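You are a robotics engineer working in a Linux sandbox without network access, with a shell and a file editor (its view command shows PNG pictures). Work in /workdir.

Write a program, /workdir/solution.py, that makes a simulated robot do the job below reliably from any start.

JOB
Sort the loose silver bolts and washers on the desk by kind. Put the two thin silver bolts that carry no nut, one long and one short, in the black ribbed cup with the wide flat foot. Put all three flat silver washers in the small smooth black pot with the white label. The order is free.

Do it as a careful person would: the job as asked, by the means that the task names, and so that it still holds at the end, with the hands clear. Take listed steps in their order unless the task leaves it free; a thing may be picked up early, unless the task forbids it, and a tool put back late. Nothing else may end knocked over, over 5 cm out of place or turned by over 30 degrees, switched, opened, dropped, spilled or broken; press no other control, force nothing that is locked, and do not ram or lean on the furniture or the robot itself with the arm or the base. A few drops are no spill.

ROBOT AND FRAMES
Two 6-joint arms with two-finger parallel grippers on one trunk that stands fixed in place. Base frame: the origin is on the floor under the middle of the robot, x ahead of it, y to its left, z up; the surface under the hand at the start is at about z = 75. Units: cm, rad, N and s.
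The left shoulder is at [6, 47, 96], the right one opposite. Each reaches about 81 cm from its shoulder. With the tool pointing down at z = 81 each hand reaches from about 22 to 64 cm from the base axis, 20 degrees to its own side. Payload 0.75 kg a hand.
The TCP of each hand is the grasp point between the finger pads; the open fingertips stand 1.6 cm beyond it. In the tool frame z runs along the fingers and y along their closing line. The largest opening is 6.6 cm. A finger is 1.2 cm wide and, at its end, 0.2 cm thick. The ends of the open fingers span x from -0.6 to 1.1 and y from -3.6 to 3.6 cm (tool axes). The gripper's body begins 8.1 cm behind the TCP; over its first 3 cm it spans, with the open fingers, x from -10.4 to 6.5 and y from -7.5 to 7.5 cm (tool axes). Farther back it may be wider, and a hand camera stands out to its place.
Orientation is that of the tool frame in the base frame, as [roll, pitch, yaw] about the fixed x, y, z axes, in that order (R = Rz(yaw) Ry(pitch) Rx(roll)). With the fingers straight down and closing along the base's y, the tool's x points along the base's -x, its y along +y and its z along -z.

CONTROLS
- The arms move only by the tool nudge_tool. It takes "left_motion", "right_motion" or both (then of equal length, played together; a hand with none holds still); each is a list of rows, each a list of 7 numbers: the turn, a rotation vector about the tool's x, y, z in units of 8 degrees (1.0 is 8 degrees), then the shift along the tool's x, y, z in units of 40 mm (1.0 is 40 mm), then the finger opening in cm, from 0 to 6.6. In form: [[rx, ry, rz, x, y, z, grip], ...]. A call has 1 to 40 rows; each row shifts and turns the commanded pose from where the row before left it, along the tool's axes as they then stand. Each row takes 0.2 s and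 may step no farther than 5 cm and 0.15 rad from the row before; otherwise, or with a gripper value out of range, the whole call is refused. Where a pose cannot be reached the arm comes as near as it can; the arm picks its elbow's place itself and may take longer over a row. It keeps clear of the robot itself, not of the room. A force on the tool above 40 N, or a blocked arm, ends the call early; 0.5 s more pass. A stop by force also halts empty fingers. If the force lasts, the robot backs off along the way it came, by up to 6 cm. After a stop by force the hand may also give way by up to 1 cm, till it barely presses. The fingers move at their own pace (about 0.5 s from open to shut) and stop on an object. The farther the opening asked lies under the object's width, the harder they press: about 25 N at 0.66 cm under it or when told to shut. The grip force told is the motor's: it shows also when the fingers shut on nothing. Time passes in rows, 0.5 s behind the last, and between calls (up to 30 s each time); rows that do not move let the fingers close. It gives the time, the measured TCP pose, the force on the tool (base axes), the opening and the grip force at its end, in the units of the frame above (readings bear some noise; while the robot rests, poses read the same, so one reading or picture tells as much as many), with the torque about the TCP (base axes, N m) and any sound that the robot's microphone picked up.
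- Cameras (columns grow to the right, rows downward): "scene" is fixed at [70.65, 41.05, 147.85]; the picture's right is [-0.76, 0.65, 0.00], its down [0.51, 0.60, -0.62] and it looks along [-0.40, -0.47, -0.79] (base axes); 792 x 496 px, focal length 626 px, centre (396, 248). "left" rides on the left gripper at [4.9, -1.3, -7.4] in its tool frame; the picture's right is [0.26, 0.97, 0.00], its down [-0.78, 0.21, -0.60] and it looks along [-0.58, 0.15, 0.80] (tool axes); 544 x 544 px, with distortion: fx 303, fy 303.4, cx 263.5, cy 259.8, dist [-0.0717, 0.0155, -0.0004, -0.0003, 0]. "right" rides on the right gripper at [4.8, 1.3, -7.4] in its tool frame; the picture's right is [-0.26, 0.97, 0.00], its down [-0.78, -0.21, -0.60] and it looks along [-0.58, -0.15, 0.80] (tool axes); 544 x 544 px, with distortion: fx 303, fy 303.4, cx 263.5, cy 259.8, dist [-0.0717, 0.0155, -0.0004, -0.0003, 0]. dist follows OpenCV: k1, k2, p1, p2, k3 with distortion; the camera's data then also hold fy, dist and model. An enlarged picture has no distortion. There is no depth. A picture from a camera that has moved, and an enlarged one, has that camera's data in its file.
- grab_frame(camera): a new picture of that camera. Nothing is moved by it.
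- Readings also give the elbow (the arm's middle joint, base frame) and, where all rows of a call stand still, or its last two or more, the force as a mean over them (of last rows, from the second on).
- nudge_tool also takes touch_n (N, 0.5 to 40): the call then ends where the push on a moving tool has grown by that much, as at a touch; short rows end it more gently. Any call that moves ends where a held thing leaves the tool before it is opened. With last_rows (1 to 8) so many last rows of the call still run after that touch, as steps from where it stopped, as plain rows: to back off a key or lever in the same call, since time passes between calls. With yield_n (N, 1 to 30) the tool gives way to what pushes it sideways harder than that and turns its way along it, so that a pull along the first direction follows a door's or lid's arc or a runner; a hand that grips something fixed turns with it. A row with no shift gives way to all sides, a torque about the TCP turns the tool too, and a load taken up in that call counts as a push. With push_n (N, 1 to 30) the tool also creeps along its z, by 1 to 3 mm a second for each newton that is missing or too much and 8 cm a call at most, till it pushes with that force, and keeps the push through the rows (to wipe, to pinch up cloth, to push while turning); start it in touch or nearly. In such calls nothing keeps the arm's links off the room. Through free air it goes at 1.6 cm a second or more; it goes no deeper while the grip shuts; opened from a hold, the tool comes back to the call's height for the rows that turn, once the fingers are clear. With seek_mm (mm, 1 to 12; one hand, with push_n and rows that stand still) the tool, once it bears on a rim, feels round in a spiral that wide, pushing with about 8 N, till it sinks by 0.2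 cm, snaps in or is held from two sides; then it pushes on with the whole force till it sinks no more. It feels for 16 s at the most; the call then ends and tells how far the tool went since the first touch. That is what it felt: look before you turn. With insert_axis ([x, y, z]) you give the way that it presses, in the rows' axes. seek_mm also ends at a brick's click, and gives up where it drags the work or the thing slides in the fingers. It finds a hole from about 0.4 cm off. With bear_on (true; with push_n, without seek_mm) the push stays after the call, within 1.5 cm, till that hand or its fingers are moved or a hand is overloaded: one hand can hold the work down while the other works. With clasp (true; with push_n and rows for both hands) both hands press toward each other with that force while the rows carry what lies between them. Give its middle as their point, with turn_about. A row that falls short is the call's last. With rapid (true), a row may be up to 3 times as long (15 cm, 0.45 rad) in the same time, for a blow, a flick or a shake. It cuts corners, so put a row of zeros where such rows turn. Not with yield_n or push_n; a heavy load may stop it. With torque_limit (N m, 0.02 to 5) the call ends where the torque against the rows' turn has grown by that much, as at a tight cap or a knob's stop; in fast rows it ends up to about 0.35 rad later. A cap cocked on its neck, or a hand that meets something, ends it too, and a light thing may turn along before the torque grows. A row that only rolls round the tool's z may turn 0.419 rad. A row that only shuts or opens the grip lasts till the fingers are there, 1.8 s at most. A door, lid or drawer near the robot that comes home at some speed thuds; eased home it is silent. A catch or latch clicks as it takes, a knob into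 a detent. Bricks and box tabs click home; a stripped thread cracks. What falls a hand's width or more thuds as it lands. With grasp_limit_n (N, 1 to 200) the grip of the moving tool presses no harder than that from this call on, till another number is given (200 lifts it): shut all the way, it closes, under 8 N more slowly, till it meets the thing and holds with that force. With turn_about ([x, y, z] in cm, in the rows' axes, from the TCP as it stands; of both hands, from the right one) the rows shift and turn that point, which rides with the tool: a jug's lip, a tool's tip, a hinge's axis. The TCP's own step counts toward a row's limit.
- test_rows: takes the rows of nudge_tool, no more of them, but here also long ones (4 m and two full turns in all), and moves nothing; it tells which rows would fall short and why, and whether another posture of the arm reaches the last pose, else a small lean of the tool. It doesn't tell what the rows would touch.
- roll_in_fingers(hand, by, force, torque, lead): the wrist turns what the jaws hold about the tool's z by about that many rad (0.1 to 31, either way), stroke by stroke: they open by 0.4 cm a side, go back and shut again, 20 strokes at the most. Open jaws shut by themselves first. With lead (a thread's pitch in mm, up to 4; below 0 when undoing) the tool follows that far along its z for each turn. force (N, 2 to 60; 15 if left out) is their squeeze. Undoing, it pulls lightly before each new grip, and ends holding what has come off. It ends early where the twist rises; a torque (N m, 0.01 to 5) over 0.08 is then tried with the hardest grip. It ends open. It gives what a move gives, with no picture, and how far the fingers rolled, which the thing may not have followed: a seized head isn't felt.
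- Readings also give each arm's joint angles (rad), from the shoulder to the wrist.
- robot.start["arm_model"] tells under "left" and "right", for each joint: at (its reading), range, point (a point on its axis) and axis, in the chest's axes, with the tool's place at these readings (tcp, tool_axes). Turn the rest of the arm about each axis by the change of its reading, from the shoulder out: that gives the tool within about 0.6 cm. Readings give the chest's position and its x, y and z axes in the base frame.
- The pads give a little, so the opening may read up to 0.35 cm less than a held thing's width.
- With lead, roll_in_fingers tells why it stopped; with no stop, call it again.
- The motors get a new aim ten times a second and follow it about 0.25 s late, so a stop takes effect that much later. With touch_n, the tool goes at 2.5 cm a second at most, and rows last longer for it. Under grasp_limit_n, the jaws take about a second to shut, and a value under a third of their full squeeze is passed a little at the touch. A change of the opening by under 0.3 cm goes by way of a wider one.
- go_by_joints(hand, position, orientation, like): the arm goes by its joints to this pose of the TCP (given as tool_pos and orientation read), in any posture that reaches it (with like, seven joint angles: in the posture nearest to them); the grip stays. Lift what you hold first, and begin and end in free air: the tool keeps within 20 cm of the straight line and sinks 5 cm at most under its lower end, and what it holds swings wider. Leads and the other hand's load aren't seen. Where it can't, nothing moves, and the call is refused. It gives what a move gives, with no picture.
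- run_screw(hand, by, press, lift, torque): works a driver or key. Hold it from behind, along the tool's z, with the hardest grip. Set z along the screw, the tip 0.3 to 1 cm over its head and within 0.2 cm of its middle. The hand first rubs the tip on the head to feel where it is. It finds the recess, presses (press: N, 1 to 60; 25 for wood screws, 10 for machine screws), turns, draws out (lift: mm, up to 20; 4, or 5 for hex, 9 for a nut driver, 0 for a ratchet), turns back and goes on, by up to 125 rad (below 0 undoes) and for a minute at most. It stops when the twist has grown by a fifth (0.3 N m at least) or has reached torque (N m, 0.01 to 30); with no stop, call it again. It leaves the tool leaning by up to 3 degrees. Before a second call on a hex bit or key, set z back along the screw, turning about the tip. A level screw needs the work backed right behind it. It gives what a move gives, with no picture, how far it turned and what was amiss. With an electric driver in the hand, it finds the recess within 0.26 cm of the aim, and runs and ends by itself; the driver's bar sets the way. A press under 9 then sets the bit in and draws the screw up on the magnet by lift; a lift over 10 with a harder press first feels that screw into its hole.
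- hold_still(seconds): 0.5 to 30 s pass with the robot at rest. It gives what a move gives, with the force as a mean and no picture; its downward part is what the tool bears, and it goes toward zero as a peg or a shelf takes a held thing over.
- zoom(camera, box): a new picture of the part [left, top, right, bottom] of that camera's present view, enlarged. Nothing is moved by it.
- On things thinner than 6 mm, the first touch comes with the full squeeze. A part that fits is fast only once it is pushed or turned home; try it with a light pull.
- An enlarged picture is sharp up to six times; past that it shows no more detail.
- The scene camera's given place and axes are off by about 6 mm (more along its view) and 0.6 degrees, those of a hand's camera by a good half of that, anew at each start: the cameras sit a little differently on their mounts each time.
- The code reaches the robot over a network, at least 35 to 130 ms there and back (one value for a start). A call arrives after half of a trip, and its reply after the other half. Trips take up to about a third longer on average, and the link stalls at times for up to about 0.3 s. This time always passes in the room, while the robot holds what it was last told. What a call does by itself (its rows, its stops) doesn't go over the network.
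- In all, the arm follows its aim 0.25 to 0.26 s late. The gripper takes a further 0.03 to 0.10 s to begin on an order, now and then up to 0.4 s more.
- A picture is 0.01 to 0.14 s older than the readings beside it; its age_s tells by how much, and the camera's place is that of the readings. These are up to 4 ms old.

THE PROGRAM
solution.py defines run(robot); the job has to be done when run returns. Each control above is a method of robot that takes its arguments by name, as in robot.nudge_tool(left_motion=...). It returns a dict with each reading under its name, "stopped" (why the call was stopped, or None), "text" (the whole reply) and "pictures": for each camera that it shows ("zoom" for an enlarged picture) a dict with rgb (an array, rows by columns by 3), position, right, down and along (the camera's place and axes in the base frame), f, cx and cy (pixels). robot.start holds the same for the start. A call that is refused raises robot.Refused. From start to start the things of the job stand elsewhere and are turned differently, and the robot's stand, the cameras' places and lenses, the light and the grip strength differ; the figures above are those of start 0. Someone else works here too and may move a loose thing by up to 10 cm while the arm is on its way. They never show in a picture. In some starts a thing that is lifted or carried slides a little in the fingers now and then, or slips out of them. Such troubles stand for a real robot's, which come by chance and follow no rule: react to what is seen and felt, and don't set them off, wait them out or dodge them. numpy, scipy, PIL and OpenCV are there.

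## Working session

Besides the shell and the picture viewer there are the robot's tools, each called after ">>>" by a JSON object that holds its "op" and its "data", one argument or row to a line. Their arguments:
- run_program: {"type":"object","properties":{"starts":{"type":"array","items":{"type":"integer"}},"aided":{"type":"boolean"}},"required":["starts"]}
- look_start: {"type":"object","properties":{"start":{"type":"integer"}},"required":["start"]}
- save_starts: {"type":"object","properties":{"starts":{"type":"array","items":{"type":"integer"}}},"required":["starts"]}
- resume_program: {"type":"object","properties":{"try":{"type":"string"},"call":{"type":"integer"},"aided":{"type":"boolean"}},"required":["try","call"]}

Start 0 reads:
time_s: 0.0
left_tool_pos: [39.05, 14.85, 97.03]
left_orientation: [3.133, -0.009, -3.141]
left_wrist_force: [0.5, -0.3, -0.4]
left_wrist_torque: [0.01, 0.03, -0.01]
left_grip_width: 6.59
left_grip_force: 0.1
left_joint angles: [0.771, 0.382, 0.0, 1.344, 0.0, 1.429, 0.77]
left_elbow: [18.0, 35.39, 121.61]
right_tool_pos: [33.99, -9.83, 101.86]
right_orientation: [-3.131, -0.005, -3.14]
right_wrist_force: [0.2, -0.7, 0.8]
right_wrist_torque: [-0.04, 0.05, 0.02]
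right_grip_width: 6.59
right_grip_force: 0.0
right_joint angles: [0.927, 0.386, 0.0, 1.176, -0.002, 1.592, 0.923]
right_elbow: [16.1, -33.61, 121.61]
chest position: [-0.01, 0.01, 95.99]
chest axes: [[1.0, 0.0, 0.0], [0.0, 1.0, 0.0], [0.0, 0.0, 1.0]]
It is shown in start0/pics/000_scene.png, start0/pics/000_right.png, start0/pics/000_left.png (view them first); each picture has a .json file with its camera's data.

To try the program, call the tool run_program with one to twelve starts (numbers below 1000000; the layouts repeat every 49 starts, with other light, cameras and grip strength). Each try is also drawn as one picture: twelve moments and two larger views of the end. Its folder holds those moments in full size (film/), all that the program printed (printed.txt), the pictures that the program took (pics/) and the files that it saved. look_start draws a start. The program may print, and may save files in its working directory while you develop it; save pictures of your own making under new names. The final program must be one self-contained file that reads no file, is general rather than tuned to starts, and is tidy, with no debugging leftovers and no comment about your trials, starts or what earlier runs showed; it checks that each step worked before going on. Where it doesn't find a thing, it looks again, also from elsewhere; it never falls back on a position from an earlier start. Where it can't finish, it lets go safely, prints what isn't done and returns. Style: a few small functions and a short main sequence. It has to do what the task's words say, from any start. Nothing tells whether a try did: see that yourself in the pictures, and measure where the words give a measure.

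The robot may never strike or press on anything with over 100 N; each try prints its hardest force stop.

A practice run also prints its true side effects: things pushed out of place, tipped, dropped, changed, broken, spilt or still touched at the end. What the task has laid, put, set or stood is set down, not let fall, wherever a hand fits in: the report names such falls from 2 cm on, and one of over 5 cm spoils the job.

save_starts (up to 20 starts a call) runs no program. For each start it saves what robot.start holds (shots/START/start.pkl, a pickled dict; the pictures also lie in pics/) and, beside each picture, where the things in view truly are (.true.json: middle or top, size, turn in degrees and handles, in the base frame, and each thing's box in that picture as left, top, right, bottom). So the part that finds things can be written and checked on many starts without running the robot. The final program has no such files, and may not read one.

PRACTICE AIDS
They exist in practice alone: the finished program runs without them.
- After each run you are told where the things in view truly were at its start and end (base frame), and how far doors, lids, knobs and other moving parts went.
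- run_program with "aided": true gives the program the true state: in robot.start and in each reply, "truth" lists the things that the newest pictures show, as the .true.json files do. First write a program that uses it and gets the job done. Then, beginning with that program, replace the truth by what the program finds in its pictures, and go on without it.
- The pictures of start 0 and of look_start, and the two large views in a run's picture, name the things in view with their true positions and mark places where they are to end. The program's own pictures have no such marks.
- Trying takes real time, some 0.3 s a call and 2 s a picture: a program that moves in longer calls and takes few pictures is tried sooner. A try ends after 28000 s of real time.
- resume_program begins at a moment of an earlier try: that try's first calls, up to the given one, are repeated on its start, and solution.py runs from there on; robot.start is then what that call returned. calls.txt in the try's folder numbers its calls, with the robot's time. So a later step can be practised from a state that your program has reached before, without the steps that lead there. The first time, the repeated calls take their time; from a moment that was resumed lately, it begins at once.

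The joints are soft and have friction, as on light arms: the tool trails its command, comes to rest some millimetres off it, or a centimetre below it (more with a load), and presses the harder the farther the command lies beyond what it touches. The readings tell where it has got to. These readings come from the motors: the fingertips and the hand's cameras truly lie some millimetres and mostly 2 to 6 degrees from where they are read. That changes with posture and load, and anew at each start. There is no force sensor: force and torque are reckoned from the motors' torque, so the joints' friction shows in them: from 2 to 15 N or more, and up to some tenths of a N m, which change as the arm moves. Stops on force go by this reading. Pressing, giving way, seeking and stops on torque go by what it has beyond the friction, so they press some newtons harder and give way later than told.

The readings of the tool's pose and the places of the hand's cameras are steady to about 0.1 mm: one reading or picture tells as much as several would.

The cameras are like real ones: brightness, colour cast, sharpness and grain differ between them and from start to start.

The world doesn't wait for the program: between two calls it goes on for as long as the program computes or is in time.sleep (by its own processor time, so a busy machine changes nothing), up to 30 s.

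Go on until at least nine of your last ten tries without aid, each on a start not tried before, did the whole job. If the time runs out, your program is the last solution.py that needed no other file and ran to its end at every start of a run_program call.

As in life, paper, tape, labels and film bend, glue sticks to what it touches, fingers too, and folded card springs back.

```bash
cd /workdir; ls -laR . | head -50; cat start0/pics/*.json; nproc; free -g; python3 -V; pip list 2>/dev/null
```

```text
.:
total 16
drwxr-xr-x  4 agent agent 4096 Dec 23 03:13 .
drwxr-xr-x 22 root  root  4096 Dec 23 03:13 ..
drwxr-xr-x  2 agent agent 4096 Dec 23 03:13 pics
drwxr-xr-x  3 agent agent 4096 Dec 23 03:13 start0

./pics:
total 8
drwxr-xr-x 2 agent agent 4096 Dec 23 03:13 .
drwxr-xr-x 4 agent agent 4096 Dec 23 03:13 ..

./start0:
total 12
drwxr-xr-x 3 agent agent 4096 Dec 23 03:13 .
drwxr-xr-x 4 agent agent 4096 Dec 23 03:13 ..
drwxr-xr-x 2 agent agent 4096 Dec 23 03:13 pics

./start0/pics:
total 1264
drwxr-xr-x 2 agent agent   4096 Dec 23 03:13 .
drwxr-xr-x 3 agent agent   4096 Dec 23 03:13 ..
-rw-r--r-- 1 agent agent    274 Jan  1  1970 000_left.json
-rw-r--r-- 1 agent agent 314735 Jan  1  1970 000_left.png
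-rw-r--r-- 1 agent agent    276 Jan  1  1970 000_right.json
-rw-r--r-- 1 agent agent 352731 Jan  1  1970 000_right.png
-rw-r--r-- 1 agent agent    196 Jan  1  1970 000_scene.json
-rw-r--r-- 1 agent agent 600720 Jan  1  1970 000_scene.png
{"position": [34.35, 13.64, 104.46], "right": [-0.2578, 0.9662, 0.0111], "down": [0.7809, 0.2016, 0.5912], "along": [0.569, 0.1612, -0.8064], "f": 303.0, "cx": 263.5, "cy": 259.8, "fy": 303.4, "dist": [-0.0717, 0.0155, -0.0004, -0.0003, 0], "model": "radial", "age_s": 0.04}{"position": [29.17, -8.49, 109.26], "right": [0.2533, 0.9673, -0.0112], "down": [0.7805, -0.1974, 0.5931], "along": [0.5715, -0.159, -0.805], "f": 303.0, "cx": 263.5, "cy": 259.8, "fy": 303.4, "dist": [-0.0717, 0.0155, -0.0004, -0.0003, 0], "model": "radial", "age_s": 0.043}{"position": [70.65, 41.05, 147.85], "right": [-0.7603, 0.6496, 0.0], "down": [0.5113, 0.5985, -0.6168], "along": [-0.4006, -0.4689, -0.7872], "f": 626.0, "cx": 396.0, "cy": 248.0, "age_s": 0.019}2
               total        used        free      shared  buff/cache   available
Mem:               3           0           3           0           0           3
Swap:              0           0           0
Python 3.13.15
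```

View /workdir/start0/pics/000_scene.png

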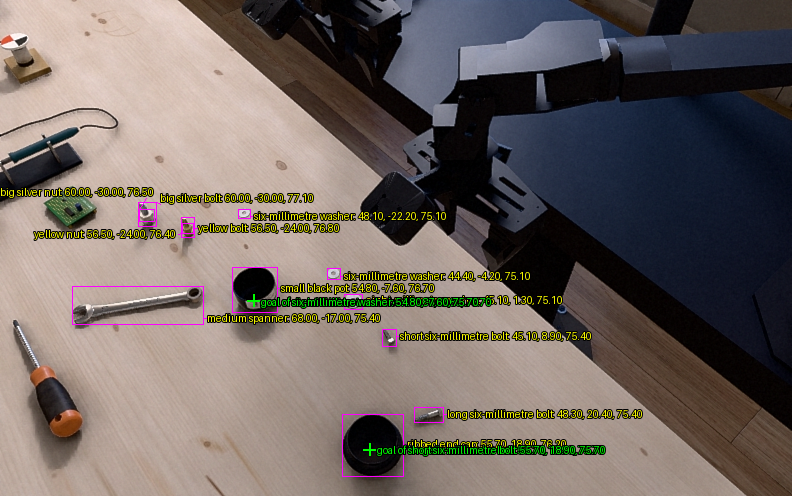

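View /workdir/start0/pics/000_right.png

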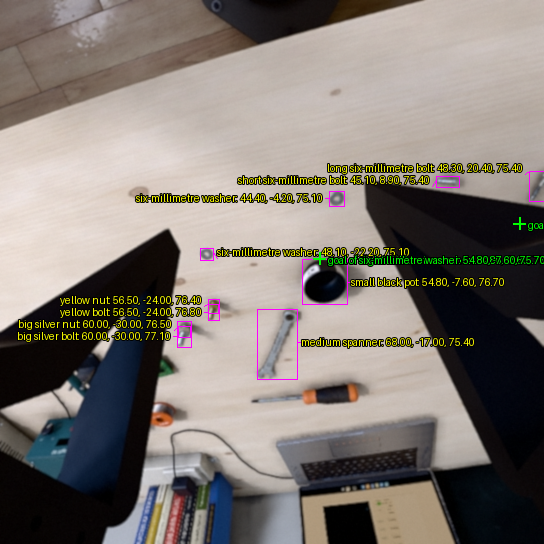

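View /workdir/start0/pics/000_left.png

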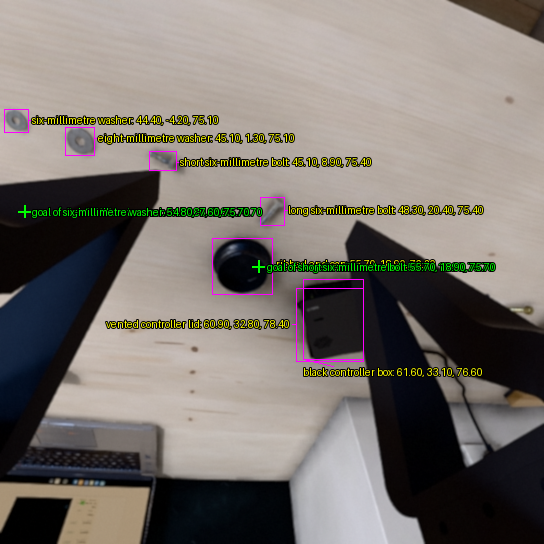

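>>> {"op": "save_starts", "data": {
  "starts": [0,1,2,3,4,5,6,7,8,9,10,11,12,13,14,15,16,17,18,19]
}}

```text
shots/0: start.pkl, pics/000_scene.true.json, pics/000_right.true.json, pics/000_left.true.json
shots/1: start.pkl, pics/000_scene.true.json, pics/000_right.true.json, pics/000_left.true.json
shots/2: start.pkl, pics/000_scene.true.json, pics/000_right.true.json, pics/000_left.true.json
shots/3: start.pkl, pics/000_scene.true.json, pics/000_right.true.json, pics/000_left.true.json
shots/4: start.pkl, pics/000_scene.true.json, pics/000_right.true.json, pics/000_left.true.json
shots/5: start.pkl, pics/000_scene.true.json, pics/000_right.true.json, pics/000_left.true.json
shots/6: start.pkl, pics/000_scene.true.json, pics/000_right.true.json, pics/000_left.true.json
shots/7: start.pkl, pics/000_scene.true.json, pics/000_right.true.json, pics/000_left.true.json
shots/8: start.pkl, pics/000_scene.true.json, pics/000_right.true.json, pics/000_left.true.json
shots/9: start.pkl, pics/000_scene.true.json, pics/000_right.true.json, pics/000_left.true.json
shots/10: start.pkl, pics/000_scene.true.json, pics/000_right.true.json, pics/000_left.true.json
shots/11: start.pkl, pics/000_scene.true.json, pics/000_right.true.json, pics/000_left.true.json
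shots/12: start.pkl, pics/000_scene.true.json, pics/000_right.true.json, pics/000_left.true.json
shots/13: start.pkl, pics/000_scene.true.json, pics/000_right.true.json, pics/000_left.true.json
shots/14: start.pkl, pics/000_scene.true.json, pics/000_right.true.json, pics/000_left.true.json
shots/15: start.pkl, pics/000_scene.true.json, pics/000_right.true.json, pics/000_left.true.json
shots/16: start.pkl, pics/000_scene.true.json, pics/000_right.true.json, pics/000_left.true.json
shots/17: start.pkl, pics/000_scene.true.json, pics/000_right.true.json, pics/000_left.true.json
shots/18: start.pkl, pics/000_scene.true.json, pics/000_right.true.json, pics/000_left.true.json
shots/19: start.pkl, pics/000_scene.true.json, pics/000_right.true.json, pics/000_left.true.json
```

```bash
cd /workdir; python3 -c "
import numpy, scipy, cv2, PIL
print(numpy.__version__, scipy.__version__, cv2.__version__, PIL.__version__)
import pkgutil
print([m.name for m in pkgutil.iter_modules() if 'site-packages' in str(m.module_finder)])
"; which gcc g++ cc; lscpu | head -30; df -h /workdir
```

```text
2.3.5 1.16.1 4.12.0 12.3.0
['OpenGL', 'PIL', 'absl', 'etils', 'fsspec', 'glfw', 'importlib_resources', 'mujoco', 'numpy', 'scipy', 'typing_extensions', 'zipp']
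Filesystem      Size  Used Avail Use% Mounted on
/dev/vda        252G  1.4G   80G   2% /which: no gcc in (/usr/local/sbin:/usr/local/bin:/usr/sbin:/usr/bin:/sbin:/bin)
which: no g++ in (/usr/local/sbin:/usr/local/bin:/usr/sbin:/usr/bin:/sbin:/bin)
which: no cc in (/usr/local/sbin:/usr/local/bin:/usr/sbin:/usr/bin:/sbin:/bin)
bash: lscpu: command not found
```

```bash
cd /workdir; ls -R shots/0; cat shots/0/pics/*.true.json; python3 -c "
import pickle
d=pickle.load(open('shots/0/start.pkl','rb'))
for k,v in d.items():
    if k=='pictures':
        for c,p in v.items():
            print(c,{a:(b if a!='rgb' else b.shape) for a,b in p.items()})
    else: print(k,repr(v))
"
```

```text
shots/0:
pics
start.pkl

shots/0/pics:
000_left.json
000_left.png
000_left.true.json
000_right.json
000_right.png
000_right.true.json
000_scene.json
000_scene.png
000_scene.true.json
{"time_s": 0.0, "things": [{"name": "long six-millimetre bolt", "centre": [48.3, 20.4, 75.4], "size": [3.4, 1.2, 1.0], "yaw": -21.0, "tilt": 4, "foot_top_z": [74.8, 76.0], "box": [260, 197, 284, 225]}, {"name": "ribbed end cap", "centre": [55.7, 18.9, 76.2], "size": [7.1, 7.1, 2.4], "yaw": 1.0, "tilt": 0, "foot_top_z": [75.0, 77.4], "box": [212, 238, 272, 294]}, {"name": "short six-millimetre bolt", "centre": [45.1, 8.9, 75.4], "size": [2.4, 1.2, 1.0], "yaw": -104.0, "tilt": 6, "foot_top_z": [74.8, 76.0], "box": [149, 151, 176, 170]}, {"name": "eight-millimetre washer", "centre": [45.1, 1.3, 75.1], "size": [2.4, 2.4, 0.2], "yaw": 113.0, "tilt": 0, "foot_top_z": [75.0, 75.2], "box": [65, 127, 94, 155]}, {"name": "small black pot", "centre": [54.8, -7.6, 76.7], "size": [5.7, 5.5, 3.5], "yaw": -94.0, "tilt": 0, "foot_top_z": [75.0, 78.5]}, {"name": "six-millimetre washer", "centre": [44.4, -4.2, 75.1], "size": [1.8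, 1.8, 0.2], "yaw": 124.0, "tilt": 0, "foot_top_z": [75.0, 75.2], "box": [4, 109, 28, 132]}, {"name": "six-millimetre washer", "centre": [48.1, -22.2, 75.1], "size": [1.8, 1.8, 0.2], "yaw": 108.0, "tilt": 0, "foot_top_z": [75.0, 75.2]}, {"name": "vented controller lid", "centre": [60.9, 32.8, 78.4], "size": [8.4, 12.2, 0.4], "yaw": -61.0, "tilt": 0, "foot_top_z": [78.2, 78.6], "box": [296, 288, 363, 361]}, {"name": "black controller box", "centre": [61.6, 33.1, 76.6], "size": [8.0, 11.8, 3.2], "yaw": -69.0, "tilt": 0, "foot_top_z": [75.0, 78.2], "box": [303, 279, 363, 359]}, {"name": "yellow bolt", "centre": [56.5, -24.0, 76.8], "size": [1.5, 1.3, 3.5], "yaw": -78.0, "tilt": 0, "foot_top_z": [75.0, 78.5]}, {"name": "yellow nut", "centre": [56.5, -24.0, 76.4], "size": [1.5, 1.3, 0.6], "yaw": -78.0, "tilt": 0, "foot_top_z": [76.0, 76.7]}, {"name": "big silver bolt", "centre": [60.0, -30.0, 77.1], "size": [2.0, 1.7, 4.1], "yaw": -78.0, "tilt": 0, "foot_top_z": [75.0, 79.1]}, {"name": "big silver nut", "centre": [60.0, -30.0, 76.5], "size": [2.0, 1.7, 0.8], "yaw": -78.0, "tilt": 0, "foot_top_z": [76.1, 76.9]}, {"name": "medium spanner", "centre": [68.0, -17.0, 75.4], "size": [17.4, 3.0, 0.9], "yaw": -28.0, "tilt": 1, "foot_top_z": [74.8, 75.9], "handles": [[68.0, -17.1, 75.4]]}]}{"time_s": 0.0, "things": [{"name": "long six-millimetre bolt", "centre": [48.3, 20.4, 75.4], "size": [3.4, 1.2, 1.0], "yaw": -21.0, "tilt": 4, "foot_top_z": [74.8, 76.0], "box": [529, 171, 554, 201]}, {"name": "ribbed end cap", "centre": [55.7, 18.9, 76.2], "size": [7.1, 7.1, 2.4], "yaw": 1.0, "tilt": 0, "foot_top_z": [75.0, 77.4]}, {"name": "short six-millimetre bolt", "centre": [45.1, 8.9, 75.4], "size": [2.4, 1.2, 1.0], "yaw": -104.0, "tilt": 6, "foot_top_z": [74.8, 76.0], "box": [436, 176, 459,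 187]}, {"name": "eight-millimetre washer", "centre": [45.1, 1.3, 75.1], "size": [2.4, 2.4, 0.2], "yaw": 113.0, "tilt": 0, "foot_top_z": [75.0, 75.2]}, {"name": "small black pot", "centre": [54.8, -7.6, 76.7], "size": [5.7, 5.5, 3.5], "yaw": -94.0, "tilt": 0, "foot_top_z": [75.0, 78.5], "box": [302, 259, 347, 304]}, {"name": "six-millimetre washer", "centre": [44.4, -4.2, 75.1], "size": [1.8, 1.8, 0.2], "yaw": 124.0, "tilt": 0, "foot_top_z": [75.0, 75.2], "box": [329, 191, 344, 206]}, {"name": "six-millimetre washer", "centre": [48.1, -22.2, 75.1], "size": [1.8, 1.8, 0.2], "yaw": 108.0, "tilt": 0, "foot_top_z": [75.0, 75.2], "box": [200, 248, 213, 260]}, {"name": "vented controller lid", "centre": [60.9, 32.8, 78.4], "size": [8.4, 12.2, 0.4], "yaw": -61.0, "tilt": 0, "foot_top_z": [78.2, 78.6]}, {"name": "black controller box", "centre": [61.6, 33.1, 76.6], "size": [8.0, 11.8, 3.2], "yaw": -69.0, "tilt": 0, "foot_top_z": [75.0, 78.2]}, {"name": "yellow bolt", "centre": [56.5, -24.0, 76.8], "size": [1.5, 1.3, 3.5], "yaw": -78.0, "tilt": 0, "foot_top_z": [75.0, 78.5], "box": [208, 299, 219, 320]}, {"name": "yellow nut", "centre": [56.5, -24.0, 76.4], "size": [1.5, 1.3, 0.6], "yaw": -78.0, "tilt": 0, "foot_top_z": [76.0, 76.7], "box": [208, 304, 218, 313]}, {"name": "big silver bolt", "centre": [60.0, -30.0, 77.1], "size": [2.0, 1.7, 4.1], "yaw": -78.0, "tilt": 0, "foot_top_z": [75.0, 79.1], "box": [177, 321, 191, 347]}, {"name": "big silver nut", "centre": [60.0, -30.0, 76.5], "size": [2.0, 1.7, 0.8], "yaw": -78.0, "tilt": 0, "foot_top_z": [76.1, 76.9], "box": [178, 326, 190, 337]}, {"name": "medium spanner", "centre": [68.0, -17.0, 75.4], "size": [17.4, 3.0, 0.9], "yaw": -28.0, "tilt": 1, "foot_top_z": [74.8, 75.9], "handles": [[68.0, -17.1, 75.4]], "box": [257, 309, 297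, 379]}]}{"time_s": 0.0, "things": [{"name": "long six-millimetre bolt", "centre": [48.3, 20.4, 75.4], "size": [3.4, 1.2, 1.0], "yaw": -21.0, "tilt": 4, "foot_top_z": [74.8, 76.0], "box": [414, 407, 443, 422]}, {"name": "ribbed end cap", "centre": [55.7, 18.9, 76.2], "size": [7.1, 7.1, 2.4], "yaw": 1.0, "tilt": 0, "foot_top_z": [75.0, 77.4], "box": [342, 414, 403, 476]}, {"name": "short six-millimetre bolt", "centre": [45.1, 8.9, 75.4], "size": [2.4, 1.2, 1.0], "yaw": -104.0, "tilt": 6, "foot_top_z": [74.8, 76.0], "box": [382, 329, 396, 346]}, {"name": "eight-millimetre washer", "centre": [45.1, 1.3, 75.1], "size": [2.4, 2.4, 0.2], "yaw": 113.0, "tilt": 0, "foot_top_z": [75.0, 75.2], "box": [344, 294, 362, 309]}, {"name": "small black pot", "centre": [54.8, -7.6, 76.7], "size": [5.7, 5.5, 3.5], "yaw": -94.0, "tilt": 0, "foot_top_z": [75.0, 78.5], "box": [232, 267, 277, 312]}, {"name": "six-millimetre washer", "centre": [44.4, -4.2, 75.1], "size": [1.8, 1.8, 0.2], "yaw": 124.0, "tilt": 0, "foot_top_z": [75.0, 75.2], "box": [327, 268, 340, 279]}, {"name": "six-millimetre washer", "centre": [48.1, -22.2, 75.1], "size": [1.8, 1.8, 0.2], "yaw": 108.0, "tilt": 0, "foot_top_z": [75.0, 75.2], "box": [238, 209, 250, 218]}, {"name": "vented controller lid", "centre": [60.9, 32.8, 78.4], "size": [8.4, 12.2, 0.4], "yaw": -61.0, "tilt": 0, "foot_top_z": [78.2, 78.6]}, {"name": "black controller box", "centre": [61.6, 33.1, 76.6], "size": [8.0, 11.8, 3.2], "yaw": -69.0, "tilt": 0, "foot_top_z": [75.0, 78.2]}, {"name": "yellow bolt", "centre": [56.5, -24.0, 76.8], "size": [1.5, 1.3, 3.5], "yaw": -78.0, "tilt": 0, "foot_top_z": [75.0, 78.5], "box": [181, 217, 194, 237]}, {"name": "yellow nut", "centre": [56.5, -24.0, 76.4], "size": [1.5, 1.3, 0.6], "yaw": -78.0, "tilt": 0, "foot_top_z":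 [76.0, 76.7], "box": [182, 223, 193, 233]}, {"name": "big silver bolt", "centre": [60.0, -30.0, 77.1], "size": [2.0, 1.7, 4.1], "yaw": -78.0, "tilt": 0, "foot_top_z": [75.0, 79.1], "box": [138, 202, 156, 226]}, {"name": "big silver nut", "centre": [60.0, -30.0, 76.5], "size": [2.0, 1.7, 0.8], "yaw": -78.0, "tilt": 0, "foot_top_z": [76.1, 76.9], "box": [139, 209, 154, 221]}, {"name": "medium spanner", "centre": [68.0, -17.0, 75.4], "size": [17.4, 3.0, 0.9], "yaw": -28.0, "tilt": 1, "foot_top_z": [74.8, 75.9], "handles": [[68.0, -17.1, 75.4]], "box": [72, 286, 203, 324]}]}stopped None
text 'time_s: 0.0\nleft_tool_pos: [39.05, 14.85, 97.03]\nleft_orientation: [3.133, -0.009, -3.141]\nleft_wrist_force: [0.5, -0.3, -0.4]\nleft_wrist_torque: [0.01, 0.03, -0.01]\nleft_grip_width: 6.59\nleft_grip_force: 0.1\nleft_joint angles: [0.771, 0.382, 0.0, 1.344, 0.0, 1.429, 0.77]\nleft_elbow: [18.0, 35.39, 121.61]\nright_tool_pos: [33.99, -9.83, 101.86]\nright_orientation: [-3.131, -0.005, -3.14]\nright_wrist_force: [0.2, -0.7, 0.8]\nright_wrist_torque: [-0.04, 0.05, 0.02]\nright_grip_width: 6.59\nright_grip_force: 0.0\nright_joint angles: [0.927, 0.386, 0.0, 1.176, -0.002, 1.592, 0.923]\nright_elbow: [16.1, -33.61, 121.61]\nchest position: [-0.01, 0.01, 95.99]\nchest axes: [[1.0, 0.0, 0.0], [0.0, 1.0, 0.0], [0.0, 0.0, 1.0]]'
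time_s 0.0
left_tool_pos [39.05, 14.85, 97.03]
left_orientation [3.133, -0.009, -3.141]
left_wrist_force [0.5, -0.3, -0.4]
left_wrist_torque [0.01, 0.03, -0.01]
left_grip_width 6.59
left_grip_force 0.1
left_joint angles [0.771, 0.382, 0.0, 1.344, 0.0, 1.429, 0.77]
left_elbow [18.0, 35.39, 121.61]
right_tool_pos [33.99, -9.83, 101.86]
right_orientation [-3.131, -0.005, -3.14]
right_wrist_force [0.2, -0.7, 0.8]
right_wrist_torque [-0.04, 0.05, 0.02]
right_grip_width 6.59
right_grip_force 0.0
right_joint angles [0.927, 0.386, 0.0, 1.176, -0.002, 1.592, 0.923]
right_elbow [16.1, -33.61, 121.61]
chest position [-0.01, 0.01, 95.99]
chest axes [[1.0, 0.0, 0.0], [0.0, 1.0, 0.0], [0.0, 0.0, 1.0]]
scene {'position': array([ 70.65,  41.05, 147.85]), 'right': array([-0.7603,  0.6496,  0.    ]), 'down': array([ 0.5113,  0.5985, -0.6168]), 'along': array([-0.4006, -0.4689, -0.7872]), 'f': 626.0, 'cx': 396.0, 'cy': 248.0, 'age_s': 0.019, 'rgb': (496, 792, 3)}
right {'position': array([ 29.17,  -8.49, 109.26]), 'right': array([ 0.2533,  0.9673, -0.0112]), 'down': array([ 0.7805, -0.1974,  0.5931]), 'along': array([ 0.5715, -0.159 , -0.805 ]), 'f': 303.0, 'cx': 263.5, 'cy': 259.8, 'fy': 303.4, 'dist': array([-0.0717,  0.0155, -0.0004, -0.0003,  0.    ]), 'model': 'radial', 'age_s': 0.043, 'rgb': (544, 544, 3)}
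left {'position': array([ 34.35,  13.64, 104.46]), 'right': array([-0.2578,  0.9662,  0.0111]), 'down': array([0.7809, 0.2016, 0.5912]), 'along': array([ 0.569 ,  0.1612, -0.8064]), 'f': 303.0, 'cx': 263.5, 'cy': 259.8, 'fy': 303.4, 'dist': array([-0.0717,  0.0155, -0.0004, -0.0003,  0.    ]), 'model': 'radial', 'age_s': 0.04, 'rgb': (544, 544, 3)}
arm_model {'left': {'at': [0.77109, 0.3817, 0.0, 1.34355, 0.00035, 1.42855, 0.77056], 'range': [[-3.05433, 3.05433], [-1.81514, 1.22173], [0.0, 0.0], [0.03491, 3.10669], [-3.05433, 3.05433], [-1.8326, 2.19911], [-3.05433, 3.05433]], 'point': [[6.0, 47.0, -4.8], [6.0, 47.0, 0.0], [6.0, 47.0, 0.0], [17.98, 35.36, 25.62], [32.15, 21.59, 22.54], [39.24, 14.7, 21.0], [39.14, 14.79, 10.53]], 'axis': [[0.0, 0.0, -1.0], [0.6969, 0.7172, 0.0], [0.0, 0.0, 0.0], [0.6969, 0.7172, 0.0], [-0.7086, 0.6886, 0.154], [0.6968, 0.7172, -0.0003], [0.0091, -0.0084, 0.9999]], 'slides': [False, False, False, False, False, False, False], 'tcp': [39.06, 14.87, 1.03], 'tool_axes': [[-1.0, -0.0003, 0.0083], [-0.0003, 1.0, 0.0084], [-0.0083, 0.0084, -0.9999]]}, 'right': {'at': [0.92607, 0.38485, 0.0, 1.17688, -0.00087, 1.59209, 0.92398], 'range': [[-3.05433, 3.05433], [-1.81514, 1.22173], [0.0, 0.0], [0.03491, 3.10669], [-3.05433, 3.05433], [-1.8326, 2.19911], [-3.05433, 3.05433]], 'point': [[6.0, -47.0, -4.81], [6.0, -47.0, 0.0], [6.0, -47.0, 0.0], [16.09, -33.59, 25.57], [28.11, -17.6, 25.75], [34.12, -9.61, 25.84], [34.05, -9.72, 15.37]], 'axis': [[0.0, 0.0, 1.0], [-0.7992, 0.601, 0.0], [0.0, 0.0, 0.0], [-0.7992, 0.601, 0.0], [0.601, 0.7992, 0.009], [-0.7992, 0.6011, -0.0009], [-0.0067, -0.0105, -0.9999]], 'slides': [False, False, False, False, False, False, False], 'tcp': [33.99, -9.82, 5.87], 'tool_axes': [[-1.0, -0.0012, 0.0059], [-0.0013, 0.9999, -0.0104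], [-0.0059, -0.0104, -0.9999]]}}
```

```bash
cd /workdir; mkdir -p dev; cat > dev/mont.py <<'E'
import cv2,numpy as np
def mont(ims,cols,out,labels=None):
    h=max(i.shape[0] for i in ims); w=max(i.shape[1] for i in ims)
    rows=(len(ims)+cols-1)//cols
    M=np.zeros((rows*h,cols*w,3),np.uint8)
    for k,i in enumerate(ims):
        r,c=divmod(k,cols)
        if i.ndim==2: i=np.dstack([i]*3)
        M[r*h:r*h+i.shape[0],c*w:c*w+i.shape[1]]=i
        if labels: cv2.putText(M,str(labels[k]),(c*w+3,r*h+16),0,0.55,(0,255,0),2)
    cv2.imwrite(out,M)
E
python3 -c "
import sys;sys.path.insert(0,'dev')
from mont import *
for b in range(0,20,6):
    ks=list(range(b,min(20,b+6)))
    mont([cv2.imread(f'shots/{k}/pics/000_scene.png') for k in ks],2,f'dev/m{b}.png',ks)
"
```

```text
(no output)
```

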